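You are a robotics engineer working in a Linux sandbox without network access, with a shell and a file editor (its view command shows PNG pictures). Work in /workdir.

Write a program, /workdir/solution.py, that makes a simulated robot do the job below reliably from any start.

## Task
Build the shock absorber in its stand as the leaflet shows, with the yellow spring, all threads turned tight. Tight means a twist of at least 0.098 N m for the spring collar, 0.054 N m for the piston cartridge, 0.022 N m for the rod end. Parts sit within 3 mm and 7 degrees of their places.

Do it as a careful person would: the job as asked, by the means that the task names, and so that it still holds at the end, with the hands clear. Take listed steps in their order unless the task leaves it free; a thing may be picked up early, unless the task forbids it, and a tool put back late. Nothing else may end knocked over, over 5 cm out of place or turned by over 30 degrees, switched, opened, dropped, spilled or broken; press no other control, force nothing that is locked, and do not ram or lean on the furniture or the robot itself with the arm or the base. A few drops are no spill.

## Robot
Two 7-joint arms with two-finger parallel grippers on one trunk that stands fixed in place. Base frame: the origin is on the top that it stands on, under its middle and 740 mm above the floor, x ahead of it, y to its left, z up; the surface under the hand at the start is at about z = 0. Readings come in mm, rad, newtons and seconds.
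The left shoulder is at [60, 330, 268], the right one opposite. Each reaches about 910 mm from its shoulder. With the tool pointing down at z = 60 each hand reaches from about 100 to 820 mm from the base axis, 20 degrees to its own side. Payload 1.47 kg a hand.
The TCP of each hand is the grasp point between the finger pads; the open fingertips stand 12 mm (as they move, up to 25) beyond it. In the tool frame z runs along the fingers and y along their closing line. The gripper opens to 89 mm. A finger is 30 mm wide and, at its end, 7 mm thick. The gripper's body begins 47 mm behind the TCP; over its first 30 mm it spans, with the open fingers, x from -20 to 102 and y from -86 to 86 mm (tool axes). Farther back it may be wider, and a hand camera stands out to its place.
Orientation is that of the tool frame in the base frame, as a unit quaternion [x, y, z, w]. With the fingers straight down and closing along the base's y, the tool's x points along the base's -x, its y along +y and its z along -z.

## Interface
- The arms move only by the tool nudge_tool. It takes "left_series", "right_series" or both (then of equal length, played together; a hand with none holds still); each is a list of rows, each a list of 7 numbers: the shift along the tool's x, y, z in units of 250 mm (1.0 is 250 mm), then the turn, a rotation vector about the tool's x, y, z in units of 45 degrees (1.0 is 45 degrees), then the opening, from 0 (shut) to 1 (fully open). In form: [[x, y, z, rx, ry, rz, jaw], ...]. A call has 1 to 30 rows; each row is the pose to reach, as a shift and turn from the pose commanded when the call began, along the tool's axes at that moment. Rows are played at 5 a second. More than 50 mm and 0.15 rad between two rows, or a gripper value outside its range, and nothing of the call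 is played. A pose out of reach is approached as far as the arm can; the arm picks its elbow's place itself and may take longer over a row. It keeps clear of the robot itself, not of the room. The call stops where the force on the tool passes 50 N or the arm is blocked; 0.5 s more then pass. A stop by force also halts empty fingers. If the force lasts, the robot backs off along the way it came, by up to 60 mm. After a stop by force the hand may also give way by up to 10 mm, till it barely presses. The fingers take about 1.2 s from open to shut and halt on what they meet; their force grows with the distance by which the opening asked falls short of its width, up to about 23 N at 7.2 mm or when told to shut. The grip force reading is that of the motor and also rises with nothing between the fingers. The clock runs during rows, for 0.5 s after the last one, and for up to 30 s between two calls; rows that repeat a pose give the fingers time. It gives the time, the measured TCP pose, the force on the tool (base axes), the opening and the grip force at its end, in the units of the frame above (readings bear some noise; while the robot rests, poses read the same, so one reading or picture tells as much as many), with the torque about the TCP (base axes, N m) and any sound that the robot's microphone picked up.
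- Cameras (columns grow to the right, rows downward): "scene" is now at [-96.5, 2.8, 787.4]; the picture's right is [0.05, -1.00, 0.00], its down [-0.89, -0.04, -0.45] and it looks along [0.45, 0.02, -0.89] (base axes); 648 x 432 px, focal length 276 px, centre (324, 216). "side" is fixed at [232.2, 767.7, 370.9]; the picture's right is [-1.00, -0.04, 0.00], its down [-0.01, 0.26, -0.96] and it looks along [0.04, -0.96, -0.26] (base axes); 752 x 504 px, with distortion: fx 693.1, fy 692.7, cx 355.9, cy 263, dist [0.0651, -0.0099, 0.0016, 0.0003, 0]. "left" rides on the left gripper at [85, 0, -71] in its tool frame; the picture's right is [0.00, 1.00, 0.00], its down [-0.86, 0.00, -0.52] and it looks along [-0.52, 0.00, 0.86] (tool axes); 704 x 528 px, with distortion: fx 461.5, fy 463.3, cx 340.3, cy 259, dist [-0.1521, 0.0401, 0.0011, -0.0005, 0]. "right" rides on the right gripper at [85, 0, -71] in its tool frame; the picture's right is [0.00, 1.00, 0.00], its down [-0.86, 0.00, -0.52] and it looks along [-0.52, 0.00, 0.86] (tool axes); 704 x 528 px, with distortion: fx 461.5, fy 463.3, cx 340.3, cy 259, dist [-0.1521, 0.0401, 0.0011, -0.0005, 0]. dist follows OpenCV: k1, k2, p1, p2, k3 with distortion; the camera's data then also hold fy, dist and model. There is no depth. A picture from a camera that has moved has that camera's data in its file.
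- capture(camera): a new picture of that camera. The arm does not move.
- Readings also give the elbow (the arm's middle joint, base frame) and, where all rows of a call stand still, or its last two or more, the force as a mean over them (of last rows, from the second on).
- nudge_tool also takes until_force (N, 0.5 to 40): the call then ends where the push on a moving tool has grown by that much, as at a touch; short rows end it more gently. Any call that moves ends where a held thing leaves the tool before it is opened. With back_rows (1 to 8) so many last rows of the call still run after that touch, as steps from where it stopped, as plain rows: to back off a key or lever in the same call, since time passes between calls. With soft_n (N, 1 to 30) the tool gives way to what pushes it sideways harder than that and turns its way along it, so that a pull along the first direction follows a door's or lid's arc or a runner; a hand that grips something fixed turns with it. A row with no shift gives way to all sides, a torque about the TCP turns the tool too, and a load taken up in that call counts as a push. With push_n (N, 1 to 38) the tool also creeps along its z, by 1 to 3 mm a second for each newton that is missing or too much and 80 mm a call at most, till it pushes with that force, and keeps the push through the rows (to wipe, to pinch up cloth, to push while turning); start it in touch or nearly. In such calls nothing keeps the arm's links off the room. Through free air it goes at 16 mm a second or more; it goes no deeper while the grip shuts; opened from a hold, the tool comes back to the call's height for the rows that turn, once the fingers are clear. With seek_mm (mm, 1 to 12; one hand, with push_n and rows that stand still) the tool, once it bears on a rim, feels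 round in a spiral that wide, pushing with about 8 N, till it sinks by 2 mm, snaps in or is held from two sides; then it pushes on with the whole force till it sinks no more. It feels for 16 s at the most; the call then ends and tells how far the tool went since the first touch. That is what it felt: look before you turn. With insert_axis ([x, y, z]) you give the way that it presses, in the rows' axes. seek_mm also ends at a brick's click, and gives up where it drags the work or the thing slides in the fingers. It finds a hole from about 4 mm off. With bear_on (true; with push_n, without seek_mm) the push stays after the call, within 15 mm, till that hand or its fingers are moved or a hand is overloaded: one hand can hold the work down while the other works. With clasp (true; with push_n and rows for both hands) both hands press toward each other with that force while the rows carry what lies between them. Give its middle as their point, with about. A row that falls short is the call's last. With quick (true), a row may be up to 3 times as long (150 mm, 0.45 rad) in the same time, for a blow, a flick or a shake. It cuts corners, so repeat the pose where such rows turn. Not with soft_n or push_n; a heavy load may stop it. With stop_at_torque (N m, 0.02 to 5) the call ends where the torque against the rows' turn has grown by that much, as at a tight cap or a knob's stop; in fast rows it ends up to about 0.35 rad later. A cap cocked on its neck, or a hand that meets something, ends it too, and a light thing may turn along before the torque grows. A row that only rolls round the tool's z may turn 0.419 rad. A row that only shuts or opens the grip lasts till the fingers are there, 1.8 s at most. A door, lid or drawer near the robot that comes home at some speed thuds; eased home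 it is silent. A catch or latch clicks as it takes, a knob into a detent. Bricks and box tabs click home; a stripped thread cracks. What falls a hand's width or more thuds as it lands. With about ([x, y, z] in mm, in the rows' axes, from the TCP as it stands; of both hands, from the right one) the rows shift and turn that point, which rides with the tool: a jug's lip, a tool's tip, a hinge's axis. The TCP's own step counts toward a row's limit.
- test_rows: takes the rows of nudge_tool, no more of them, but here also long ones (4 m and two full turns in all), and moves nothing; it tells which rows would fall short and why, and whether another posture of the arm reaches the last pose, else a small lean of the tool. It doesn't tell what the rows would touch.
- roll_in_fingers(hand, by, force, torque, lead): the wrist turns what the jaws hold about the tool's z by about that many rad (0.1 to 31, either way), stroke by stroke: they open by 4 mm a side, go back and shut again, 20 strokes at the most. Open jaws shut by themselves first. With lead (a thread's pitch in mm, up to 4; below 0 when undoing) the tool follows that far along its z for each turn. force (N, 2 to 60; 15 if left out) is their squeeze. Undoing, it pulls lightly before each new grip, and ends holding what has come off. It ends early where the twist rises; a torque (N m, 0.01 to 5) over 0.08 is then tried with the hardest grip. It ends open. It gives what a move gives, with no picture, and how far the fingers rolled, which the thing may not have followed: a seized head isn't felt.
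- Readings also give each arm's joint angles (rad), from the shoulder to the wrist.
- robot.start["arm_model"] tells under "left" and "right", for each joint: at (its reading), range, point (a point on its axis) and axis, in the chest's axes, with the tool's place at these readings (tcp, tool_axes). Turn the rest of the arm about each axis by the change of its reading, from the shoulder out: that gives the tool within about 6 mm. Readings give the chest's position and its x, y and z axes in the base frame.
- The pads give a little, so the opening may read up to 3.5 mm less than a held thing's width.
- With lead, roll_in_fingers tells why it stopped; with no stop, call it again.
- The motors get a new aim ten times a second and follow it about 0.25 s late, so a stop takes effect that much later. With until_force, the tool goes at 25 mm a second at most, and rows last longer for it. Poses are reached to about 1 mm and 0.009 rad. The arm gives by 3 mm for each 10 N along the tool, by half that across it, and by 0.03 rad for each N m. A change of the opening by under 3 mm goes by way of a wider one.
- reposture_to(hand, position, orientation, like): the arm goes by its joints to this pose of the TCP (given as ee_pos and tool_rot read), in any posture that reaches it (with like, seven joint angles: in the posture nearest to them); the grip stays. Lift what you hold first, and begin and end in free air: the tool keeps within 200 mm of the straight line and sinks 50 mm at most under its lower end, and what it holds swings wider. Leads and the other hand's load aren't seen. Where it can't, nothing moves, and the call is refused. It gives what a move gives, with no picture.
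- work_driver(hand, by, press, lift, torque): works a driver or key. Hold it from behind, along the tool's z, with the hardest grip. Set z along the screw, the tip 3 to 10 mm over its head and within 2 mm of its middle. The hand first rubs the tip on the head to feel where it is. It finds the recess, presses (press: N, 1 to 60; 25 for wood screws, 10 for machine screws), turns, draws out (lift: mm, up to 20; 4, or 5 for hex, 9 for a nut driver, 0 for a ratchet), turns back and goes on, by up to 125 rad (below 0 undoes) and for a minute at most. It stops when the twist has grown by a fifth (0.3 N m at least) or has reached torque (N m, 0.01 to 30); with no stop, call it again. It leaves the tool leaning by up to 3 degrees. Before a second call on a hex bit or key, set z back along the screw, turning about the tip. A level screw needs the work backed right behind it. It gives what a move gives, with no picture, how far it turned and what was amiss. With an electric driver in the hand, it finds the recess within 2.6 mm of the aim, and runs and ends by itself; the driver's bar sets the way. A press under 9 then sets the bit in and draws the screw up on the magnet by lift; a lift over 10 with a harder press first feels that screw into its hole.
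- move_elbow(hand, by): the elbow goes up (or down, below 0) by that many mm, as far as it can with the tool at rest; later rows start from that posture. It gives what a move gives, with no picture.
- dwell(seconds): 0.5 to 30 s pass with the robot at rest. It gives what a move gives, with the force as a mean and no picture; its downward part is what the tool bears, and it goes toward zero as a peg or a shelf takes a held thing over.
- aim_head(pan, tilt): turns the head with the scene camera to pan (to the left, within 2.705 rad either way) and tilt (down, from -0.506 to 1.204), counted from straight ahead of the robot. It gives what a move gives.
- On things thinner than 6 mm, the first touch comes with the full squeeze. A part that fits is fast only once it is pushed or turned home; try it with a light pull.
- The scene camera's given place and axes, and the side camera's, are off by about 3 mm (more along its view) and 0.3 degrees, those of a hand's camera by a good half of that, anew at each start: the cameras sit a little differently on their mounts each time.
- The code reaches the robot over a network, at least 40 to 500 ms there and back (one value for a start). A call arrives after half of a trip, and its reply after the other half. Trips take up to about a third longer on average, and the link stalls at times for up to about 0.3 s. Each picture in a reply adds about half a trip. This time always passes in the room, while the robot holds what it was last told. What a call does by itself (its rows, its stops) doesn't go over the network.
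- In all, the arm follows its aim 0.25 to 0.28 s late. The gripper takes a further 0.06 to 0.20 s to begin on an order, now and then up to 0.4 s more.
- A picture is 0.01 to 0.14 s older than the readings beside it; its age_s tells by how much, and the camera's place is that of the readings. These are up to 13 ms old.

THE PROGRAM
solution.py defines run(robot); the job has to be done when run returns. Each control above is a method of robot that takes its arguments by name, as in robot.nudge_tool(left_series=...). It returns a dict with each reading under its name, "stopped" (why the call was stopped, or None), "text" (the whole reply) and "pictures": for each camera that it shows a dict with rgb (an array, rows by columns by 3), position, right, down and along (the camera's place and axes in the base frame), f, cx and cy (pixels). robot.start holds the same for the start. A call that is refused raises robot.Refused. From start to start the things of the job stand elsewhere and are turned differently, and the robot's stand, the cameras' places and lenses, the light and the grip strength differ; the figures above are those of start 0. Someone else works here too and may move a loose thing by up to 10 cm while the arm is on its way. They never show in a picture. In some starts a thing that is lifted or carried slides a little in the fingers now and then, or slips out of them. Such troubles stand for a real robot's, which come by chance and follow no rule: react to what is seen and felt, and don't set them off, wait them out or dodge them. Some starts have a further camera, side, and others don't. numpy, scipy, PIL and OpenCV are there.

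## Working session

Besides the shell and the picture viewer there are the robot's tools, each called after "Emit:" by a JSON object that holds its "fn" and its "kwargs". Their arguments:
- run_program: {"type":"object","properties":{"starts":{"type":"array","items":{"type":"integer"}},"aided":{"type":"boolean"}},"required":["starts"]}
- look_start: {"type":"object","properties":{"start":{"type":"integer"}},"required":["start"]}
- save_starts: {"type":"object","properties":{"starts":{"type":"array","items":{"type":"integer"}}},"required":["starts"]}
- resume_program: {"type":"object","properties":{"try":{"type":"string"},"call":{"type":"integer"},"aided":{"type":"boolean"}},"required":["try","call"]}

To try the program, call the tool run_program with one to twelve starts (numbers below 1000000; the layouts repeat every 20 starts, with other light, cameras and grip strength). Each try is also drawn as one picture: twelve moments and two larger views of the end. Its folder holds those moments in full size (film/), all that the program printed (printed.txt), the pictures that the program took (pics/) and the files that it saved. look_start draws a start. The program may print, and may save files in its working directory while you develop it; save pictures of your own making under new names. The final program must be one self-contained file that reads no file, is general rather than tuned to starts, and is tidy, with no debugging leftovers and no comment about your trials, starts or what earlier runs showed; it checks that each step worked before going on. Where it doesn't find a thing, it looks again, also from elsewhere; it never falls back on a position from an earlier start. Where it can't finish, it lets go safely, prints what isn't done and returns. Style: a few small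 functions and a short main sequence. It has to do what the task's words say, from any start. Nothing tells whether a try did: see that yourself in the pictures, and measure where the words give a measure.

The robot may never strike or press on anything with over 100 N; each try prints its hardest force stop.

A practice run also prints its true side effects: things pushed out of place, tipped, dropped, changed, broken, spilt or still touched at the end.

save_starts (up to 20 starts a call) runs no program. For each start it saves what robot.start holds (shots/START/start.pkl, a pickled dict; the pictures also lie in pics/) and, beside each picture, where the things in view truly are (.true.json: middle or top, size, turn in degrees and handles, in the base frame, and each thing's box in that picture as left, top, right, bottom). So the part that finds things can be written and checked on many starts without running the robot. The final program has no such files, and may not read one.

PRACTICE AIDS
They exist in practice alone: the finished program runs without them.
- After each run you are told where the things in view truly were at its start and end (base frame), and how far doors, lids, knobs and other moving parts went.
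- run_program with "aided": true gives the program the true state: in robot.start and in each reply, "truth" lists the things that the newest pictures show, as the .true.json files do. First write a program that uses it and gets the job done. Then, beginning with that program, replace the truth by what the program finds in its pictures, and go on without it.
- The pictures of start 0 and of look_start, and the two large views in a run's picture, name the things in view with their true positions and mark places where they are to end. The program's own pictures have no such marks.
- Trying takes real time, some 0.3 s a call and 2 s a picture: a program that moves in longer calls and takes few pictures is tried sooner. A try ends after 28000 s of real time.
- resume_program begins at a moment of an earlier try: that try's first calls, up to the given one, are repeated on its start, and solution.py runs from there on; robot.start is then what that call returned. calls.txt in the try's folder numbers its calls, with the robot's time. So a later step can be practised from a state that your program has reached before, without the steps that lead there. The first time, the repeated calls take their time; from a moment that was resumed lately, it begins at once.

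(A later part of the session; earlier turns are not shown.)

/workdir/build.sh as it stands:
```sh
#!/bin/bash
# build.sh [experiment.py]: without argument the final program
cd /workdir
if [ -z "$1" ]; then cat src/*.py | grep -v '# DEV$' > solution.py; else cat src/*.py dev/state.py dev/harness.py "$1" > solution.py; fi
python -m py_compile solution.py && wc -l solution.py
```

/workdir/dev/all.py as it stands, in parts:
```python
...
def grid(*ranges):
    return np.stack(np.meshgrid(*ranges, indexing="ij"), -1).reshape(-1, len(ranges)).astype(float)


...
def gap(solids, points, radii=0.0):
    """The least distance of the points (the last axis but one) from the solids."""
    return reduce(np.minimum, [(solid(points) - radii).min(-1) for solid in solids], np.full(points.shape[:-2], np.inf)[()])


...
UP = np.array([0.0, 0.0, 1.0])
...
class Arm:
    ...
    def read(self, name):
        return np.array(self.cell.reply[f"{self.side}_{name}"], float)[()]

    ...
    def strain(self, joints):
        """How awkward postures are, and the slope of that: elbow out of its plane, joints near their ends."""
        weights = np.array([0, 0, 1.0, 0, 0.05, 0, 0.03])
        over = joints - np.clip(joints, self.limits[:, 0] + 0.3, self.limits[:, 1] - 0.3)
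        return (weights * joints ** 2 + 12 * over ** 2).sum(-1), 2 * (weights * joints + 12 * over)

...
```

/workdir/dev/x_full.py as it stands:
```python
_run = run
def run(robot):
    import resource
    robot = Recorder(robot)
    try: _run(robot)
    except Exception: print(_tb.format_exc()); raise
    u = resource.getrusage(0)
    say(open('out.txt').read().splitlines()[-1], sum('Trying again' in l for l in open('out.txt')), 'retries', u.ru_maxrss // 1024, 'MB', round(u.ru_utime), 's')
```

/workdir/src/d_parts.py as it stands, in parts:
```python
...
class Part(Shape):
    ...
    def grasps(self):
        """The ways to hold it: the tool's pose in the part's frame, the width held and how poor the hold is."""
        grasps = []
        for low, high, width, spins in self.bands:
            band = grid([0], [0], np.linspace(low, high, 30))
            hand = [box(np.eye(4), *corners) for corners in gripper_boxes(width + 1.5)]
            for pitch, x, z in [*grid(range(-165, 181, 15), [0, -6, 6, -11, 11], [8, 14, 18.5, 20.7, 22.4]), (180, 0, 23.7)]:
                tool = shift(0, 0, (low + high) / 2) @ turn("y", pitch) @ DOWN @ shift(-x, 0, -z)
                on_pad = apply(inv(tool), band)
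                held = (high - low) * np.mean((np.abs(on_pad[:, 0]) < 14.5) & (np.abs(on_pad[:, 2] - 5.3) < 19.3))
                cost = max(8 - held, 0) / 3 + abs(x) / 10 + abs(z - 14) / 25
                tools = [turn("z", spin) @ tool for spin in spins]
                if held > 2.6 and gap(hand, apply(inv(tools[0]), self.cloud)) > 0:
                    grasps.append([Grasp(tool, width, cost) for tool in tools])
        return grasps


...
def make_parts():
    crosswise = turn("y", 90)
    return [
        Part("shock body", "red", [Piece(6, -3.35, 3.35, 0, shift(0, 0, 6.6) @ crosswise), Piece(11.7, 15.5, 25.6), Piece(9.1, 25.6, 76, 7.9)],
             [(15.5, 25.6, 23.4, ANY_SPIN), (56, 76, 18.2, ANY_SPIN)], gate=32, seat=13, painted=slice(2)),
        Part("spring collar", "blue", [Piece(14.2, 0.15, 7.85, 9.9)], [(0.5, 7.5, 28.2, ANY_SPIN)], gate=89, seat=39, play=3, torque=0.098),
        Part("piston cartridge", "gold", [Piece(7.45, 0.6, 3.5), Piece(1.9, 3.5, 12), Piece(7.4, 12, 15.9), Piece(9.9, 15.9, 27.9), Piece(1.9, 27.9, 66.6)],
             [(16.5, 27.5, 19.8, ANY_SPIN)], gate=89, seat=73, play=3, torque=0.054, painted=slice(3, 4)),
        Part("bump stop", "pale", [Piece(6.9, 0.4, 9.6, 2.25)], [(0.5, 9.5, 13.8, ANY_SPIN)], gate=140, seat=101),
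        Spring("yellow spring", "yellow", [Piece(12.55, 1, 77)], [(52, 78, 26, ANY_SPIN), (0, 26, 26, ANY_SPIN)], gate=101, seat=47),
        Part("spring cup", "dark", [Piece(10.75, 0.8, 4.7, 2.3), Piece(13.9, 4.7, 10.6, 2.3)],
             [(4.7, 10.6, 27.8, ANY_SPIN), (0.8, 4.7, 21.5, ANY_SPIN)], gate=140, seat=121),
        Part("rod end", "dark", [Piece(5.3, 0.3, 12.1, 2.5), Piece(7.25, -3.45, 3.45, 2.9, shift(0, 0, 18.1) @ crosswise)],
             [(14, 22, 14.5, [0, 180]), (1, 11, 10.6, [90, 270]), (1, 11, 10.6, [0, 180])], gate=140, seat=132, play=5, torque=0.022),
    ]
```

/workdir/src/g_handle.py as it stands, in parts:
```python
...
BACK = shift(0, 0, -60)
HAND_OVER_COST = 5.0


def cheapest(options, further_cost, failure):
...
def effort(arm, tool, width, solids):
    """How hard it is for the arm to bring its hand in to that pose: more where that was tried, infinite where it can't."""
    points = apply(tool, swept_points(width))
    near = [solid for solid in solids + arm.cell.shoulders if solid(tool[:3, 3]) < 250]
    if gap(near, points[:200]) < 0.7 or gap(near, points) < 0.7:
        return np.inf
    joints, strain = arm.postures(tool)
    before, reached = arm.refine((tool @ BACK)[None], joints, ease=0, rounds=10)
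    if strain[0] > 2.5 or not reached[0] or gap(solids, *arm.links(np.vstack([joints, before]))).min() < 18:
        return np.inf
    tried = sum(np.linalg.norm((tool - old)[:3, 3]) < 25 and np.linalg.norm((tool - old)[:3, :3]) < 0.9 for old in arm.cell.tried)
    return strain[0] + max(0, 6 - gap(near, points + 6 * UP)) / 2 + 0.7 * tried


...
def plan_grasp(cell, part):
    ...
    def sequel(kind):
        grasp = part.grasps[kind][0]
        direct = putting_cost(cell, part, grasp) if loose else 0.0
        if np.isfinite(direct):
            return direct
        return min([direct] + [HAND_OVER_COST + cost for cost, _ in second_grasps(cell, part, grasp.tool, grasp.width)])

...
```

```bash
cd /workdir && python - <<'E'
p='src/d_parts.py'; s=open(p).read()
s=s.replace("""            for pitch, x, z in [*grid(range(-165, 181, 15), [0, -6, 6, -11, 11], [8, 14, 18.5, 20.7, 22.4]), (180, 0, 23.7)]:""",
"""            for pitch, x, z in grid(range(-165, 181, 15), [0, -6, 6, -11, 11], [8, 14, 18.5, 20.7, 22.4, 23.7]):""")
s=s.replace("""cost = max(8 - held, 0) / 3 + abs(x) / 10 + abs(z - 14) / 25""","""cost = max(8 - held, 0) / 3 + abs(x) / 10 + abs(z - 14) / 25 + max(z - 22.4, 0) / 2""")
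s=s.replace("""[(14, 22, 14.5, [0, 180]), (1, 11, 10.6, [90, 270]), (1, 11, 10.6, [0, 180])]""","""[(14, 22, 14.5, [0, 180]), (1, 11, 10.6, [90, 270]), (1, 11, 10.6, [0, 180])]""")
open(p,'w').write(s)
p='src/g_handle.py'; s=open(p).read()
s=s.replace("""HAND_OVER_COST = 5.0
""","""HAND_OVER_COST = 5.0
SET_DOWN_COST = 10.0
""")
s=s.replace("""        return min([direct] + [HAND_OVER_COST""","""        return min([SET_DOWN_COST] + [HAND_OVER_COST""")
s=s.replace("""    if gap(near, points[:200]) < 0.7 or gap(near, points) < 0.7:
        return np.inf
""","""    if gap(near, points[:200]) < 0.5 or gap(near, points) < 0.5:
        return np.inf
""")
s=s.replace("""    return strain[0] + max(0, 6 - gap(near, points + 6 * UP)) / 2 + 0.7 * tried""","""    return strain[0] + max(0, 1.5 - gap(near, points)) / 2 + max(0, 6 - gap(near, points + 6 * UP)) / 2 + 0.7 * tried""")
open(p,'w').write(s)
E
cd dev; export OMP_NUM_THREADS=1; (time python t_plan2.py 3 4 10 14 0 1 8 9 > /tmp/a.txt 2>&1 &) ; time python t_plan2.py 11 15 16 17 2 5 6 13 18 19; sleep 5; cat /tmp/a.txt
```

```text
11 l p180 l0 x0 z14 HO >w18 z80 l90,90|l p15 l15 x11 z22    |l p15 l15 x-6 z14    |l p0 l0 x-0 z21      |r p60 l31 x0 z22     |r p0 l0 x0 z18       |l p0 l0 x0 z18       
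15 l p180 l0 x0 z14 HO >w18 z80 l90,90|l p0 l0 x0 z22       |r p0 l0 x0 z14       |r p0 l0 x-0 z21      |r p0 l0 x0 z14       |r p15 l21 x0 z21     |l p0 l0 x0 z14       
16 l p180 l0 x0 z14 HO >w18 z80 l90,90|r p0 l28 x-6 z21     |r p0 l0 x0 z14       |r p15 l15 x11 z22    |l p0 l0 x-0 z14      |r p0 l0 x-0 z21      |l p0 l12 x0 z18      
17 r p180 l0 x0 z14 HO >w18 z80 l90,90|r p0 l0 x0 z22       |l p0 l0 x0 z14       |r p15 l15 x11 z22    |r p15 l15 x0 z14     |l p15 l19 x0 z21     |l p0 l0 x0 z18       
 2 r p180 l0 x0 z14 HO >w18 z80 l90,90|l p0 l0 x0 z22       |l p0 l0 x-0 z14      |r p0 l0 x-0 z21      |r p0 l0 x0 z14       |l p0 l0 x0 z21       |r p0 l0 x-6 z18      
 5 r p180 l0 x0 z14 HO >w18 z80 l90,90|l p0 l0 x-0 z21      |r p0 l0 x0 z14       |l p0 l0 x0 z22       |l p0 l0 x-0 z14      |r p0 l0 x0 z18       |l p0 l0 x0 z18       
 6 l p180 l0 x0 z14 HO >w18 z80 l90,90|l p0 l0 x-0 z21      |l p0 l0 x-0 z14      |l p0 l0 x-0 z21      |r p0 l0 x-0 z14      |r p15 l2 x-0 z18     |l p0 l0 x0 z14       
13 l p180 l0 x0 z14 HO >w18 z80 l90,90|r p15 l10 x-11 z22   |l p0 l0 x0 z14       |r p0 l0 x11 z21      |l p0 l0 x-0 z14      |l p0 l0 x-0 z21      |r p0 l0 x0 z14       
18 r p180 l0 x0 z14 HO >w18 z80 l90,90|l p0 l0 x0 z22       |r p0 l0 x0 z14       |l p0 l0 x-0 z21      |r p0 l0 x0 z14       |r p0 l0 x-0 z18      |l p0 l0 x0 z14       
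19 l p180 l0 x0 z14 HO >w18 z80 l90,90|r p0 l0 x0 z22       |r p0 l0 x0 z14       |l p0 l35 x11 z21     |l p0 l0 x0 z14       |l p0 l0 x0 z21       |r p0 l0 x0 z18       
 3 l p180 l0 x-0 z14 HO >w18 z80 l90,90|l p15 l26 x0 z22     |r p0 l0 x-0 z14      |r p60 l32 x11 z22    |r p0 l0 x0 z14       |l p0 l0 x-0 z21      |l p60 l38 x11 z24    
 4 r p180 l0 x0 z14 HO >w18 z80 l90,90|r p0 l0 x0 z22       |r p0 l0 x0 z14       |r p0 l0 x-0 z21      |l p0 l0 x0 z14       |l p0 l0 x-0 z18      |l p105 l2 x6 z22 HO NOHO
10 l p180 l0 x0 z14 HO >w18 z80 l90,90|r p0 l0 x0 z22       |r p0 l0 x-0 z14      |r p0 l0 x0 z21       |l p90 l6 x52 z18 HO >w26 z79 l47,47|r p30 l9 x0 z22      |l p105 l7 x-6 z22 HO NOHO
14 l p180 l0 x0 z14 HO >w18 z80 l90,90|r p0 l0 x0 z22       |l p0 l0 x0 z14       |l p0 l0 x-0 z21      |r p0 l0 x0 z14       |r p15 l15 x0 z22     |r p90 l7 x0 z24 HO NOHO
 0 l p180 l0 x0 z14 HO >w18 z80 l90,90|l p0 l0 x0 z22       |r p0 l0 x0 z14       |r p0 l0 x-6 z21      |l p0 l0 x-0 z14      |r p30 l9 x0 z22      |l p0 l0 x0 z18       
 1 r p180 l0 x0 z14 HO >w18 z80 l90,90|l p0 l0 x0 z22       |r p0 l0 x-0 z14      |l p0 l0 x0 z22       |r p90 l6 x52 z18 HO >w26 z79 l47,47|l p30 l21 x0 z21     |r p0 l0 x-0 z21      
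 8 l p180 l0 x-0 z14 HO >w18 z80 l90,90|l p15 l24 x0 z22     |r p0 l0 x0 z14       |l p0 l0 x11 z21      |r p60 l31 x-0 z21    |r p0 l0 x-0 z18      |l p0 l0 x0 z14       
 9 r p180 l0 x0 z14 HO >w18 z80 l90,90|l p0 l27 x0 z22      |l p0 l0 x0 z14       |r p0 l0 x-0 z21      |l p0 l0 x0 z14       |r p0 l0 x11 z18      |l p0 l0 x0 z18       
real	3m7.415s
user	3m5.304s
sys	0m0.357s

real	4m14.914s
user	4m13.264s
sys	0m0.459s
```

```bash
cd /workdir && ./build.sh dev/x_full.py
```

```text
1574 solution.py
```

Emit:
{"fn": "run_program", "kwargs": {"starts": [3,4,10,14,0,1,9,16], "aided": true}}

```text
start 3: the program ran to its end; ended at 1153 s after 455 calls; force stops 0; side effects: none; picture: runs/023_start3/film.png
truly, at the start (base frame, mm): shock body middle [174.0, 126.0, 47.0], turned -90.0 degrees; bump stop middle [332.0, -49.0, 7.0], turned 93.0 degrees; yellow spring middle [70.0, -67.0, 39.0], turned 137.0 degrees; spring cup middle [135.0, -175.0, 15.0], turned -115.0 degrees; spring collar middle [290.0, 259.0, 12.0], turned 117.0 degrees; piston cartridge middle [127.0, 115.0, 43.0], turned 59.0 degrees; rod end middle [223.0, 272.0, 5.0], turned 172.0 degrees; shock leaflet middle [464.0, -87.0, 133.0], turned -88.0 degrees; shock board middle [219.0, 16.0, 12.0], turned -90.0 degrees; shock stand middle [189.0, 16.0, 21.0], turned -90.0 degrees; green spring middle [259.0, -169.0, 48.0], turned -90.0 degrees; blue t-shirt middle [472.0, 784.0, 30.0], its own corners (two of the hem, then the upper outer ends) [[550.0, 698.0, 25.0], [564.0, 743.0, 30.0], [521.0, 907.0, 21.0], [549.0, 770.0, 73.0]], the middle of its top edge [428.0, 840.0, 13.0], 20% lying open; folded blue t-shirt middle [214.0, 765.0, 31.0], turned -89.0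 degrees; folded blue t-shirt middle [222.0, 769.0, 10.0], turned -91.0 degrees
truly, at the end (base frame, mm): shock body middle [189.0, 18.0, 51.0], turned -95.0 degrees; bump stop middle [332.0, -49.0, 7.0], turned 93.0 degrees; yellow spring middle [70.0, -67.0, 39.0], turned 137.0 degrees; spring cup middle [135.0, -175.0, 15.0], turned -115.0 degrees; spring collar middle [189.0, 17.0, 43.0], turned 177.0 degrees; piston cartridge middle [189.0, 21.0, 106.0], turned -156.0 degrees; rod end middle [223.0, 272.0, 5.0], turned 172.0 degrees; green spring middle [259.0, -169.0, 48.0], turned -90.0 degrees
Not done: bump stop, yellow spring, spring cup, rod end. 8 retries 356 MB 346 s

start 4: the program ran to its end; ended at 1473 s after 665 calls; force stops 0; side effects: none; picture: runs/023_start4/film.png
truly, at the start (base frame, mm): shock body middle [274.0, -24.0, 47.0], turned -90.0 degrees; bump stop middle [320.0, -353.0, 14.0], turned 92.0 degrees; yellow spring middle [405.0, 64.0, 48.0], turned 10.0 degrees; spring cup middle [163.0, -186.0, 6.0], turned 153.0 degrees; spring collar middle [376.0, -41.0, 13.0], turned 177.0 degrees; piston cartridge middle [286.0, -64.0, 43.0], turned -165.0 degrees; rod end middle [319.0, 121.0, 5.0], turned -12.0 degrees; shock stand middle [289.0, -134.0, 21.0], turned -90.0 degrees; green spring middle [359.0, -319.0, 48.0], turned -90.0 degrees; shock board middle [319.0, -134.0, 12.0], turned -90.0 degrees; shock leaflet middle [593.0, -204.0, 133.0], turned -78.0 degrees
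truly, at the end (base frame, mm): shock body middle [289.0, -133.0, 51.0], turned 89.0 degrees; bump stop middle [289.0, -133.0, 106.0], turned 52.0 degrees; yellow spring middle [289.0, -133.0, 86.0], turned 64.0 degrees; spring cup middle [289.0, -133.0, 127.0], turned -14.0 degrees; spring collar middle [289.0, -133.0, 43.0], turned 68.0 degrees; piston cartridge middle [289.0, -133.0, 107.0], turned -63.0 degrees; rod end middle [289.0, -133.0, 145.0], turned 89.0 degrees; green spring middle [359.0, -319.0, 48.0], turned -90.0 degrees; folded blue t-shirt middle [314.0, 615.0, 31.0], turned -89.0 degrees; shock leaflet middle [597.0, -208.0, 133.0], turned -79.0 degrees
The shock absorber is built. 1 retries 366 MB 147 s

start 10: the program ran to its end; ended at 1646 s after 789 calls; force stops 0; side effects: none; picture: runs/023_start10/film.png
truly, at the start (base frame, mm): shock body middle [274.0, 76.0, 47.0], turned -90.0 degrees; bump stop middle [404.0, -160.0, 14.0], turned -126.0 degrees; yellow spring middle [471.0, 13.0, 13.0], turned -92.0 degrees; spring cup middle [427.0, -84.0, 10.0], turned 56.0 degrees; spring collar middle [183.0, 142.0, 4.0], turned 2.0 degrees; piston cartridge middle [357.0, -260.0, 43.0], turned -129.0 degrees; rod end middle [436.0, 97.0, 5.0], turned 78.0 degrees; green spring middle [359.0, -219.0, 48.0], turned -90.0 degrees; shock stand middle [289.0, -34.0, 21.0], turned -90.0 degrees; shock board middle [319.0, -34.0, 12.0], turned -90.0 degrees; shock leaflet middle [603.0, -79.0, 133.0], turned -103.0 degrees
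truly, at the end (base frame, mm): shock body middle [289.0, -33.0, 51.0], turned 88.0 degrees; bump stop middle [289.0, -33.0, 106.0], turned 2.0 degrees; yellow spring middle [289.0, -33.0, 86.0], turned -23.0 degrees; spring cup middle [289.0, -32.0, 127.0], turned -119.0 degrees; spring collar middle [289.0, -33.0, 43.0], turned -103.0 degrees; piston cartridge middle [289.0, -33.0, 107.0], turned -38.0 degrees; rod end middle [289.0, -32.0, 145.0], turned -112.0 degrees; green spring middle [359.0, -219.0, 48.0], turned -89.0 degrees
The shock absorber is built. 7 retries 359 MB 182 s

start 14: the program ran to its end; ended at 1260 s after 509 calls; force stops 0; side effects: none; picture: runs/023_start14/film.png
truly, at the start (base frame, mm): shock body middle [274.0, 76.0, 47.0], turned -90.0 degrees; bump stop middle [390.0, 51.0, 14.0], turned -116.0 degrees; yellow spring middle [433.0, -5.0, 39.0], turned 166.0 degrees; spring cup middle [102.0, -17.0, 6.0], turned -89.0 degrees; spring collar middle [385.0, -19.0, 13.0], turned 78.0 degrees; piston cartridge middle [447.0, 102.0, 34.0], turned 51.0 degrees; rod end middle [200.0, -60.0, 5.0], turned -74.0 degrees; green spring middle [359.0, -219.0, 48.0], turned -90.0 degrees; shock leaflet middle [601.0, -104.0, 133.0], turned -84.0 degrees; shock stand middle [289.0, -34.0, 21.0], turned -90.0 degrees; shock board middle [319.0, -34.0, 12.0], turned -90.0 degrees
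truly, at the end (base frame, mm): shock body middle [289.0, -35.0, 51.0], turned -95.0 degrees; bump stop middle [263.0, -3.0, 37.0], turned 118.0 degrees; yellow spring middle [433.0, -5.0, 39.0], turned 166.0 degrees; spring cup middle [102.0, -17.0, 6.0], turned -89.0 degrees; spring collar middle [289.0, -35.0, 43.0], turned -75.0 degrees; piston cartridge middle [289.0, -38.0, 106.0], turned -48.0 degrees; rod end middle [200.0, -60.0, 5.0], turned -74.0 degrees; green spring middle [359.0, -219.0, 48.0], turned -90.0 degrees
Not done: bump stop, yellow spring, spring cup, rod end. 7 retries 362 MB 409 s

start 0: the program ran to its end; ended at 1680 s after 792 calls; force stops 0; side effects: none; picture: runs/023_start0/film.png
truly, at the start (base frame, mm): shock body middle [274.0, 26.0, 47.0], turned -90.0 degrees; bump stop middle [395.0, -274.0, 14.0], turned -87.0 degrees; yellow spring middle [438.0, 120.0, 39.0], turned 171.0 degrees; spring cup middle [427.0, -175.0, 10.0], turned 104.0 degrees; spring collar middle [186.0, -177.0, 4.0], turned 116.0 degrees; piston cartridge middle [401.0, -235.0, 43.0], turned 123.0 degrees; rod end middle [391.0, 168.0, 13.0], turned 89.0 degrees; shock leaflet middle [607.0, -146.0, 133.0], turned -94.0 degrees; green spring middle [359.0, -269.0, 48.0], turned -90.0 degrees; shock stand middle [289.0, -84.0, 21.0], turned -90.0 degrees; shock board middle [319.0, -84.0, 12.0], turned -90.0 degrees
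truly, at the end (base frame, mm): shock body middle [289.0, -83.0, 51.0], turned -92.0 degrees; bump stop middle [289.0, -82.0, 106.0], turned 115.0 degrees; yellow spring middle [290.0, -83.0, 86.0], turned -45.0 degrees; spring cup middle [290.0, -82.0, 127.0], turned 135.0 degrees; spring collar middle [289.0, -83.0, 43.0], turned -62.0 degrees; piston cartridge middle [290.0, -82.0, 107.0], turned -129.0 degrees; rod end middle [290.0, -82.0, 145.0], turned -122.0 degrees; green spring middle [359.0, -269.0, 48.0], turned -90.0 degrees
The shock absorber is built. 1 retries 368 MB 141 s

start 1: the program ran to its end; ended at 1420 s after 655 calls; force stops 0; side effects: none; picture: runs/023_start1/film.png
truly, at the start (base frame, mm): shock body middle [274.0, -24.0, 47.0], turned -90.0 degrees; bump stop middle [398.0, 45.0, 14.0], turned -127.0 degrees; yellow spring middle [176.0, -85.0, 13.0], turned 91.0 degrees; spring cup middle [214.0, -153.0, 12.0], turned -122.0 degrees; spring collar middle [398.0, 97.0, 13.0], turned -65.0 degrees; piston cartridge middle [341.0, -247.0, 43.0], turned 37.0 degrees; rod end middle [386.0, -280.0, 22.0], turned 77.0 degrees; green spring middle [359.0, -319.0, 48.0], turned -90.0 degrees; shock leaflet middle [596.0, -160.0, 133.0], turned -86.0 degrees; shock stand middle [289.0, -134.0, 21.0], turned -90.0 degrees; shock board middle [319.0, -134.0, 12.0], turned -90.0 degrees
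truly, at the end (base frame, mm): shock body middle [289.0, -134.0, 51.0], turned -92.0 degrees; bump stop middle [289.0, -135.0, 106.0], turned 74.0 degrees; yellow spring middle [289.0, -134.0, 86.0], turned 32.0 degrees; spring cup middle [289.0, -135.0, 127.0], turned -147.0 degrees; spring collar middle [289.0, -134.0, 43.0], turned -178.0 degrees; piston cartridge middle [289.0, -135.0, 107.0], turned 13.0 degrees; rod end middle [289.0, -135.0, 145.0], turned -110.0 degrees; green spring middle [359.0, -319.0, 48.0], turned -90.0 degrees; folded blue t-shirt middle [314.0, 615.0, 31.0], turned -89.0 degrees
The shock absorber is built. 0 retries 362 MB 150 s

start 9: the program ran to its end; ended at 1806 s after 853 calls; force stops 0; side effects: none; picture: runs/023_start9/film.png
truly, at the start (base frame, mm): shock body middle [274.0, -24.0, 47.0], turned -90.0 degrees; bump stop middle [448.0, -19.0, 5.0], turned 0.0 degrees; yellow spring middle [278.0, 67.0, 48.0], turned -87.0 degrees; spring cup middle [208.0, -13.0, 8.0], turned -30.0 degrees; spring collar middle [356.0, 114.0, 10.0], turned -37.0 degrees; piston cartridge middle [326.0, 18.0, 43.0], turned 72.0 degrees; rod end middle [211.0, 92.0, 13.0], turned 66.0 degrees; shock stand middle [289.0, -134.0, 21.0], turned -90.0 degrees; green spring middle [359.0, -319.0, 48.0], turned -90.0 degrees; shock board middle [319.0, -134.0, 12.0], turned -90.0 degrees; shock leaflet middle [607.0, -81.0, 133.0], turned -100.0 degrees
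truly, at the end (base frame, mm): shock body middle [289.0, -134.0, 51.0], turned -91.0 degrees; bump stop middle [289.0, -134.0, 106.0], turned -175.0 degrees; yellow spring middle [289.0, -135.0, 86.0], turned 93.0 degrees; spring cup middle [289.0, -135.0, 127.0], turned 85.0 degrees; spring collar middle [289.0, -134.0, 43.0], turned 31.0 degrees; piston cartridge middle [289.0, -135.0, 107.0], turned 156.0 degrees; rod end middle [289.0, -135.0, 145.0], turned -87.0 degrees; green spring middle [359.0, -319.0, 48.0], turned -90.0 degrees; folded blue t-shirt middle [313.0, 615.0, 31.0], turned -89.0 degrees
The shock absorber is built. 5 retries 393 MB 167 s

start 16: the program ran to its end; ended at 1070 s after 564 calls; force stops 0; side effects: none; picture: runs/023_start16/film.png
truly, at the start (base frame, mm): shock body middle [224.0, 26.0, 47.0], turned -90.0 degrees; bump stop middle [122.0, -1.0, 5.0], turned -74.0 degrees; yellow spring middle [85.0, -148.0, 39.0], turned 77.0 degrees; spring cup middle [284.0, -189.0, 15.0], turned 94.0 degrees; spring collar middle [376.0, -125.0, 10.0], turned 56.0 degrees; piston cartridge middle [170.0, -92.0, 43.0], turned 176.0 degrees; rod end middle [373.0, 160.0, 13.0], turned 88.0 degrees; green spring middle [309.0, -269.0, 48.0], turned -90.0 degrees; shock leaflet middle [549.0, -84.0, 133.0], turned -82.0 degrees; shock stand middle [239.0, -84.0, 21.0], turned -90.0 degrees; shock board middle [269.0, -84.0, 12.0], turned -90.0 degrees
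truly, at the end (base frame, mm): shock body middle [239.0, -82.0, 51.0], turned 86.0 degrees; bump stop middle [240.0, -79.0, 106.0], turned 95.0 degrees; yellow spring middle [85.0, -148.0, 39.0], turned 77.0 degrees; spring cup middle [284.0, -189.0, 15.0], turned 94.0 degrees; spring collar middle [239.0, -83.0, 43.0], turned 66.0 degrees; piston cartridge middle [240.0, -79.0, 106.0], turned 32.0 degrees; rod end middle [373.0, 160.0, 13.0], turned 88.0 degrees; green spring middle [309.0, -269.0, 48.0], turned -90.0 degrees
Not done: yellow spring, spring cup, rod end. 8 retries 356 MB 166 s
```

```bash
cd /workdir; for s in 3 14 16; do echo "##### $s"; awk '/===== bump/{p=1} p' runs/023_start$s/out.txt | cut -c1-220 | head -70; done
```

```text
##### 3
===== bump stop 295 688.7
close bump stop [(0.88, [333.6, -47.4, 2.0], 25)] [0.6, 0.45, 0.16] TRUE [332, -49, 7] tilt 90 yaw 93
survey bump stop [(1.32, [326.0, -49.0, 7.0]), (1.07, [223.0, 277.0, -0.0])]
close bump stop [(0.87, [332.4, -50.5, 4.2], 37)] [0.65, 0.37] TRUE [332, -49, 7] tilt 90 yaw 93
close bump stop [(1.01, [223.5, 276.7, 8.6], 180)] [0.52, 0.37] TRUE [332, -49, 7] tilt 90 yaw 93
Trying again: no way to take the bump stop.
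===== bump stop 362 821.9
close bump stop [(1.03, [223.5, 276.7, 8.6], 180)] [0.84] TRUE [332, -49, 7] tilt 90 yaw 93
Trying again: no way to take the bump stop.
===== bump stop 375 868.0
close bump stop [(0.96, [223.6, 276.8, -1.1], 0)] [0.88, 0.65] TRUE [332, -49, 7] tilt 90 yaw 93
Trying again: no way to take the bump stop.
===== bump stop 388 916.3
close bump stop [(0.95, [223.7, 276.8, -1.1], 0)] [0.9, 0.71] TRUE [332, -49, 7] tilt 90 yaw 93
Trying again: no way to take the bump stop.
===== bump stop 401 964.2
close bump stop [(0.95, [223.6, 276.9, 8.6], 180)] [0.62] TRUE [332, -49, 7] tilt 90 yaw 93
Trying again: no way to take the bump stop.
===== bump stop 414 1011.0
close bump stop [(0.99, [223.8, 276.3, 8.5], 180)] [0.79, 0.62] TRUE [332, -49, 7] tilt 90 yaw 93
Trying again: no way to take the bump stop.
===== bump stop 427 1058.2
close bump stop [(1.09, [223.4, 276.5, 8.7], 180)] [1.09, 0.76] TRUE [332, -49, 7] tilt 90 yaw 93
Trying again: no way to take the bump stop.
===== bump stop 440 1105.5
close bump stop [(1.07, [223.9, 276.9, -1.2], 0)] [0.85, 0.7] TRUE [332, -49, 7] tilt 90 yaw 93
Trying again: no way to take the bump stop.
Stopped: the bump stop could not be built in.
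Not done: bump stop, yellow spring, spring cup, rod end.
##### 14
===== bump stop 261 639.4
close bump stop [(1.48, [389.8, 51.1, 9.5], 0)] [0.98] TRUE [390, 51, 14] tilt 0 yaw -116
approach bump stop left pitch 0 lean 0 in tool [ 0.  -0.  25.7] 13.8 0.27
last look 0.72 0.74 [ 0.2  -0.41 -0.  ]
[282] closed left t 673.0 [389.6, 51.5, 34.7] F [0.0, 0.0, -0.2] T [0.01, 0.04, 0.0] w 14.3 27.6 
hold bump stop 3 [0.35, 0.26, 0.38, 0.36] [-3.43  0.03  2.19] [-0.18  2.82 -0.  ]
axis [0.68, 0.68, 0.67] [ 0.29  0.31 20.12] [  0.19   2.57 139.7 ]
[304] above left t 707.4 [286.1, -29.9, 169.7] F [0.1, -0.1, -0.4] T [0.0, -0.02, -0.01] w 14.1 27.9 
[ -0.2    0.12 142.39]
[305] entered left t 709.5 [286.2, -30.1, 164.7] F [0.4, -0.4, -0.3] T [-0.01, 0.01, -0.02] w 14.1 27.5 stopped in row 7 (left hand): the force on the tool changed by as much as was asked; the c
[ -0.1    0.02 137.38]
[309] upright left t 714.2 [285.8, -33.1, 164.4] F [1.1, 1.0, 1.8] T [-0.02, -0.01, 0.05] w 14.1 27.9 
[310] low left t 715.6 [285.6, -33.8, 164.7] F [0.2, -0.7, 2.1] T [0.01, 0.02, 0.03] w 14.1 27.8 stopped in row 3 (left hand): the force on the tool changed by as much as was asked; the c
[ -0.46  -0.71 137.47] 101.0
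[311] low left t 716.9 [286.5, -32.7, 164.7] F [0.3, -0.4, 0.2] T [0.03, 0.03, 0.0] w 14.1 28.3 stopped in row 3 (left hand): the force on the tool changed by as much as was asked; the c
[  0.22   0.36 137.45] 101.0
axis [0.66, 0.68, 0.68] [-0.07 -0.07 20.2 ] [ -0.82  -5.9  139.65]
inspect bump stop 3 [(0.11, 145.4), (0.07, 136.8), (0.07, 123.3), (0.06, 119.0)] [ -0.    -0.06 145.42] TRUE [263, -3, 37] tilt 0 yaw 118
===== bump stop 323 733.7
survey bump stop [(1.05, [194.0, -61.0, -2.0]), (0.87, [503.0, -22.0, 11.0]), (0.86, [483.0, 88.0, 7.0]), (0.79, [262.0, -4.0, 43.0]), (0.7, [495.0, -51.0, 4.0])]
close bump stop [(0.99, [194.8, -61.2, 9.3], 180)] [0.98, 0.96, 0.5] TRUE [263, -3, 37] tilt 0 yaw 118
Trying again: no way to take the bump stop.
===== bump stop 370 840.5
close bump stop [(0.96, [195.2, -61.2, 9.3], 180)] [0.93, 0.43, 0.34] TRUE [263, -3, 37] tilt 0 yaw 118
Trying again: no way to take the bump stop.
===== bump stop 385 897.0
close bump stop [(1.03, [195.5, -61.5, -0.8], 13)] [0.94, 0.35] TRUE [263, -3, 37] tilt 0 yaw 118
Trying again: no way to take the bump stop.
===== bump stop 401 954.6
close bump stop [(0.96, [194.9, -61.7, 8.9], 180)] [0.93, 0.39, 0.33] TRUE [263, -3, 37] tilt 0 yaw 118
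Trying again: no way to take the bump stop.
===== bump stop 416 1011.2
close bump stop [(1.11, [193.1, -60.1, 9.7], 161)] [1.1, 0.81, 0.54] TRUE [263, -3, 37] tilt 0 yaw 118
Trying again: no way to take the bump stop.
===== bump stop 432 1068.1
close bump stop [(0.99, [195.0, -61.5, -0.9], 0)] [0.99, 0.71] TRUE [263, -3, 37] tilt 0 yaw 118
Trying again: no way to take the bump stop.
===== bump stop 447 1123.2
close bump stop [(0.94, [194.9, -62.0, 9.3], 180)] [0.85, 0.76, 0.44] TRUE [263, -3, 37] tilt 0 yaw 118
survey bump stop [(1.01, [194.0, -61.0, -0.0]), (0.93, [495.0, -23.0, 6.0]), (0.85, [489.0, 97.0, 9.0]), (0.82, [505.0, -50.0, 12.0]), (0.79, [259.0, -6.0, 41.0])]
close bump stop [(1.03, [194.7, -61.6, 9.7], 180)] [0.76] TRUE [263, -3, 37] tilt 0 yaw 118
Trying again: no way to take the bump stop.
Stopped: the bump stop could not be built in.
Not done: bump stop, yellow spring, spring cup, rod end.
##### 16
===== bump stop 291 642.5
REFUSED reposture_to it found no way there; nothing moved
REFUSED reposture_to it found no way there; nothing moved
REFUSED reposture_to it found no way there; nothing moved
REFUSED reposture_to it found no way there; nothing moved
REFUSED reposture_to it found no way there; nothing moved
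close bump stop [(1.46, [121.6, -0.7, 0.1], 0)] [0.55] TRUE [122, -1, 5] tilt 0 yaw -74
approach bump stop right pitch 15 lean 15 in tool [12.29  0.   27.23] 13.8 1.9
last look 0.66 0.69 [-0.43  0.12  0.  ]
[321] closed right t 688.1 [117.1, -2.8, 29.7] F [-0.5, -0.9, -0.8] T [0.0, -0.02, -0.01] w 14.2 28.2 
hold bump stop 3 [0.41, 0.32, 0.43, 0.36] [-0.85 -0.02 -0.13] [ 0.13  1.41 -0.  ]
axis [0.59, 0.59, 0.51] [ 0.15 -0.18 19.97] [  0.9    6.47 139.38]
[344] above right t 723.6 [244.4, -74.7, 171.0] F [0.1, -0.9, 1.1] T [0.02, 0.02, 0.01] w 14.2 27.4 
[  0.18  -0.05 142.62]
[345] entered right t 726.2 [243.8, -75.2, 162.7] F [-0.3, 0.5, -0.4] T [0.04, -0.01, 0.04] w 14.2 27.5 
[ -0.37  -0.09 134.3 ]
[346] upright right t 727.8 [243.1, -83.2, 162.7] F [0.2, 0.3, 1.2] T [0.05, 0.0, 0.04] w 14.2 28.0 
[347] low right t 731.2 [243.4, -82.9, 132.8] F [-0.2, 0.2, -0.3] T [-0.01, 0.0, -0.02] w 14.2 27.9 
[  0.37  -0.13 104.06] 101.0
[348] low right t 733.3 [243.1, -82.9, 130.6] F [0.4, -0.6, 0.2] T [-0.01, -0.01, 0.0] w 14.2 28.2 stopped in row 7 (right hand): the force on the tool changed by as much as was asked; the 
[  0.08  -0.19 101.86] 101.0
axis [0.58, 0.57, 0.39] [-0.07 -0.08 20.02] [  0.28   7.48 139.38]
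inspect bump stop 3 [(0.55, 101.1), (0.18, 105.4), (0.09, 112.2), (0.07, 129.7)] [  0.19   0.11 101.09] TRUE [240, -79, 106] tilt 4 yaw 95
===== yellow spring 360 748.6
close yellow spring [(1.48, [84.4, -147.8, 77.4], 180)] [1.48] TRUE [85, -148, 39] tilt 0 yaw 77
Trying again: the right arm found no way to its place.
===== yellow spring 376 779.6
close yellow spring [(1.43, [84.3, -147.9, 77.8], 180)] [1.38] TRUE [85, -148, 39] tilt 0 yaw 77
REFUSED reposture_to it found no way there; nothing moved
REFUSED reposture_to it found no way there; nothing moved
REFUSED reposture_to it found no way there; nothing moved
REFUSED reposture_to it found no way there; nothing moved
REFUSED reposture_to it found no way there; nothing moved
Trying again: the left arm found no way to its place.
===== yellow spring 403 817.2
close yellow spring [(1.53, [84.0, -147.8, 77.5], 180)] [] TRUE [85, -148, 39] tilt 0 yaw 77
REFUSED reposture_to it found no way there; nothing moved
REFUSED reposture_to it found no way there; nothing moved
REFUSED reposture_to it found no way there; nothing moved
REFUSED reposture_to it found no way there; nothing moved
REFUSED reposture_to it found no way there; nothing moved
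Trying again: the left arm found no way to its place.
===== yellow spring 430 855.9
close yellow spring [(1.5, [84.2, -147.8, 77.7], 180)] [0.57] TRUE [85, -148, 39] tilt 0 yaw 77
Trying again: the right arm found no way to its place.
===== yellow spring 449 891.4
close yellow spring [(1.46, [84.3, -147.6, 77.8], 180)] [] TRUE [85, -148, 39] tilt 0 yaw 77
REFUSED reposture_to it found no way there; nothing moved
REFUSED reposture_to it found no way there; nothing moved
REFUSED reposture_to it found no way there; nothing moved
REFUSED reposture_to it found no way there; nothing moved
REFUSED reposture_to it found no way there; nothing moved
Trying again: the left arm found no way to its place.
===== yellow spring 476 931.5
close yellow spring [(1.49, [84.2, -147.7, 77.8], 180)] [1.48] TRUE [85, -148, 39] tilt 0 yaw 77
REFUSED reposture_to it found no way there; nothing moved
REFUSED reposture_to it found no way there; nothing moved
REFUSED reposture_to it found no way there; nothing moved
REFUSED reposture_to it found no way there; nothing moved
Trying again: the left arm found no way to its place.
===== yellow spring 503 973.9
close yellow spring [(1.53, [84.2, -147.7, 77.8], 180)] [] TRUE [85, -148, 39] tilt 0 yaw 77
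REFUSED reposture_to it found no way there; nothing moved
REFUSED reposture_to it found no way there; nothing moved
REFUSED reposture_to it found no way there; nothing moved
REFUSED reposture_to it found no way there; nothing moved
REFUSED reposture_to it found no way there; nothing moved
Trying again: the left arm found no way to its place.
===== yellow spring 530 1014.8
close yellow spring [(1.51, [84.0, -147.6, 77.6], 180)] [] TRUE [85, -148, 39] tilt 0 yaw 77
```

```bash
cd /workdir && for s in 4 10 0 1 9; do echo "##### $s"; grep -E "=====|Trying|REFUSED|^close|^inspect|^approach|^survey.*x" runs/023_start$s/out.txt | uniq -c | awk '{c=$1; $1=""; print (c>1? c"x":"") $0}' | cut -c1-150 | awk -v s=$s '{ if (s==4||s==10) { if (/===== rod end/) p=1; if (p || /Trying|REFUSED/) print } else if (/Trying|REFUSED|=====/) print }' ; done
```

```text
##### 4
6x REFUSED reposture_to it found no way there; nothing moved
 REFUSED reposture_to it found no way there; nothing moved
 Trying again: the left arm found no way to its place.
 ===== rod end 499 1036.8
 close rod end [(1.53, [316.7, 108.6, 7.2], 98)] [0.61, 0.55, 0.44] TRUE [319, 121, 5] tilt 98 yaw -12
 approach rod end left pitch 60 lean 38 in tool [-4.59 -0. 32.7 ] 14.5 2.85
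 inspect rod end 3 [(0.6, 136.6), (0.59, 136.6), (0.34, 136.6), (0.34, 136.6)] [ 0.36 0.13 136.63] TRUE [289, -126, 149] tilt 3 yaw 90
 ===== rod end 547 1129.5
 approach rod end right pitch 0 lean 3 in tool [ 0. -0. 32.] 14.5 0.0
 inspect rod end 3 [(0.65, 132.5), (0.64, 132.4), (0.34, 132.4), (0.34, 132.4)] [ 0.17 0.01 132.48] TRUE [290, -128, 145] tilt 3 yaw 85
 ===== straighten 587 1349.8 -5.007517256955048 0.0
 approach rod end right pitch 0 lean 3 in tool [ 0. 0. 32.] 14.5 0.0
 inspect rod end 3 [(0.59, 132.4), (0.56, 132.5), (0.3, 132.7), (0.29, 132.7)] [ 0.11 0.11 132.4 ] TRUE [289, -139, 145] tilt 2 yaw 89
 ===== straighten 614 1390.7 0.03604511389626264 0.6
 approach rod end right pitch 0 lean 2 in tool [ 0. 0. 32.] 14.5 0.0
 inspect rod end 3 [(0.6, 132.6), (0.59, 132.6), (0.31, 132.6), (0.3, 132.5)] [ 0.33 0.01 132.6 ] TRUE [289, -140, 145] tilt 3 yaw 89
 ===== straighten 641 1433.2 -0.8222973290300198 1.2
 approach rod end right pitch 0 lean 3 in tool [ 0. -0. 32.] 14.5 0.0
 inspect rod end 3 [(0.64, 132.4), (0.62, 132.5), (0.35, 132.7), (0.32, 132.4)] [ 0.19 -0.06 132.38] TRUE [289, -133, 145] tilt 0 yaw 89
##### 10
5x REFUSED reposture_to it found no way there; nothing moved
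 Trying again: the fingers did not close on the spring collar.
5x REFUSED reposture_to it found no way there; nothing moved
 Trying again: the right arm found no way to its place.
 Trying again: the hand met something on its way to the bump stop.
 ===== rod end 555 1097.6
 close rod end [(1.0, [447.2, 94.2, 3.0], 78)] [0.59, 0.55, 0.32] TRUE [436, 97, 5] tilt 98 yaw 78
 Trying again: no way to take the rod end.
 ===== rod end 568 1122.4
 close rod end [(1.4, [424.0, 100.3, 6.7], 97)] [0.75, 0.57, 0.52] TRUE [436, 97, 5] tilt 98 yaw 78
 approach rod end left pitch 105 lean 8 in tool [-23.39 -0. 17.74] 14.5 0.94
 Trying again: no way to hand the rod end over.
 ===== rod end 604 1192.5
 close rod end [(1.16, [280.7, 115.9, 13.6], 91)] [0.62, 0.49] TRUE [270, 123, 14] tilt 98 yaw -105
 Trying again: the left arm found no way to its place.
 ===== rod end 620 1224.4
 close rod end [(1.07, [281.3, 116.7, 14.4], 93)] [0.61, 0.51] TRUE [270, 123, 14] tilt 98 yaw -105
 Trying again: no way to take the rod end.
 ===== rod end 633 1246.8
 close rod end [(1.22, [280.6, 117.2, 14.1], 93)] [0.62, 0.46] TRUE [270, 123, 14] tilt 98 yaw -105
 approach rod end left pitch 90 lean 3 in tool [-5. 0. 22.4] 10.6 1.44
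 inspect rod end 3 [(0.55, 132.4), (0.51, 132.4), (0.31, 132.7), (0.31, 132.7)] [ 0.15 -0.37 132.38] TRUE [289, -29, 145] tilt 2 yaw -115
 ===== straighten 721 1537.3 152.69962376499873 0.0
 approach rod end right pitch 0 lean 2 in tool [ 0. 0. 32.] 14.5 0.0
 inspect rod end 3 [(0.55, 132.4), (0.53, 132.5), (0.3, 132.9), (0.27, 132.7)] [ 0.37 -0.4 132.44] TRUE [289, -41, 145] tilt 3 yaw -112
 ===== straighten 746 1575.1 -21.772268046228735 0.6
 approach rod end right pitch 0 lean 3 in tool [ 0. 0. 32.] 14.5 0.0
 inspect rod end 3 [(0.58, 132.4), (0.57, 132.4), (0.48, 132.4), (0.42, 132.5)] [ 0.33 -0.26 132.4 ] TRUE [289, -41, 145] tilt 3 yaw -112
 ===== straighten 766 1606.5 -20.326427701262812 1.2
 approach rod end right pitch 0 lean 3 in tool [ 0. 0. 32.] 14.5 0.0
 inspect rod end 3 [(0.57, 132.3), (0.56, 132.4), (0.46, 132.4), (0.32, 132.4)] [ 0.25 -0.22 132.34] TRUE [289, -32, 145] tilt 0 yaw -112
##### 0
 ===== shock body 62 87.6
 ===== spring collar 145 267.5
 ===== piston cartridge 209 469.8
 ===== bump stop 275 660.5
 ===== yellow spring 340 768.3
 ===== spring cup 400 877.2
 ===== rod end 464 986.2
 Trying again: the rod end does not go on.
 ===== rod end 588 1192.2
 ===== straighten 690 1513.0 144.5251828137821 0.0
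 ===== straighten 724 1563.4 147.5583950649418 0.6
 ===== straighten 745 1599.4 147.5634891948649 1.2
 ===== straighten 765 1633.8 147.3160605757972 1.7999999999999998
##### 1
 ===== shock body 62 86.6
 ===== spring collar 141 251.9
 ===== piston cartridge 212 452.3
 ===== bump stop 278 642.0
 ===== yellow spring 341 739.3
 ===== spring cup 469 954.8
8x REFUSED reposture_to it found no way there; nothing moved
 ===== rod end 555 1098.0
 ===== straighten 628 1378.3 -23.10406170685346 0.0
##### 9
 ===== shock body 62 82.1
 ===== spring collar 147 261.8
 Trying again: turning the spring collar ended: the grip shut on nothing.
 ===== spring collar 203 446.0
 ===== piston cartridge 235 515.3
 ===== bump stop 294 710.5
 ===== yellow spring 356 816.2
 ===== yellow spring 422 928.5
 Trying again: the yellow spring is not to be seen.
 ===== spring cup 544 1111.5
 ===== rod end 610 1219.0
 Trying again: the right arm found no way to its place.
 ===== rod end 654 1307.1
 Trying again: the right arm found no way to its place.
 ===== rod end 697 1387.8
 Trying again: the right arm found no way to its place.
 ===== rod end 742 1471.4
 ===== straighten 807 1727.2 -2.0275444408760595 0.0
 ===== straighten 831 1766.2 3.2193069733200055 -0.6
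```

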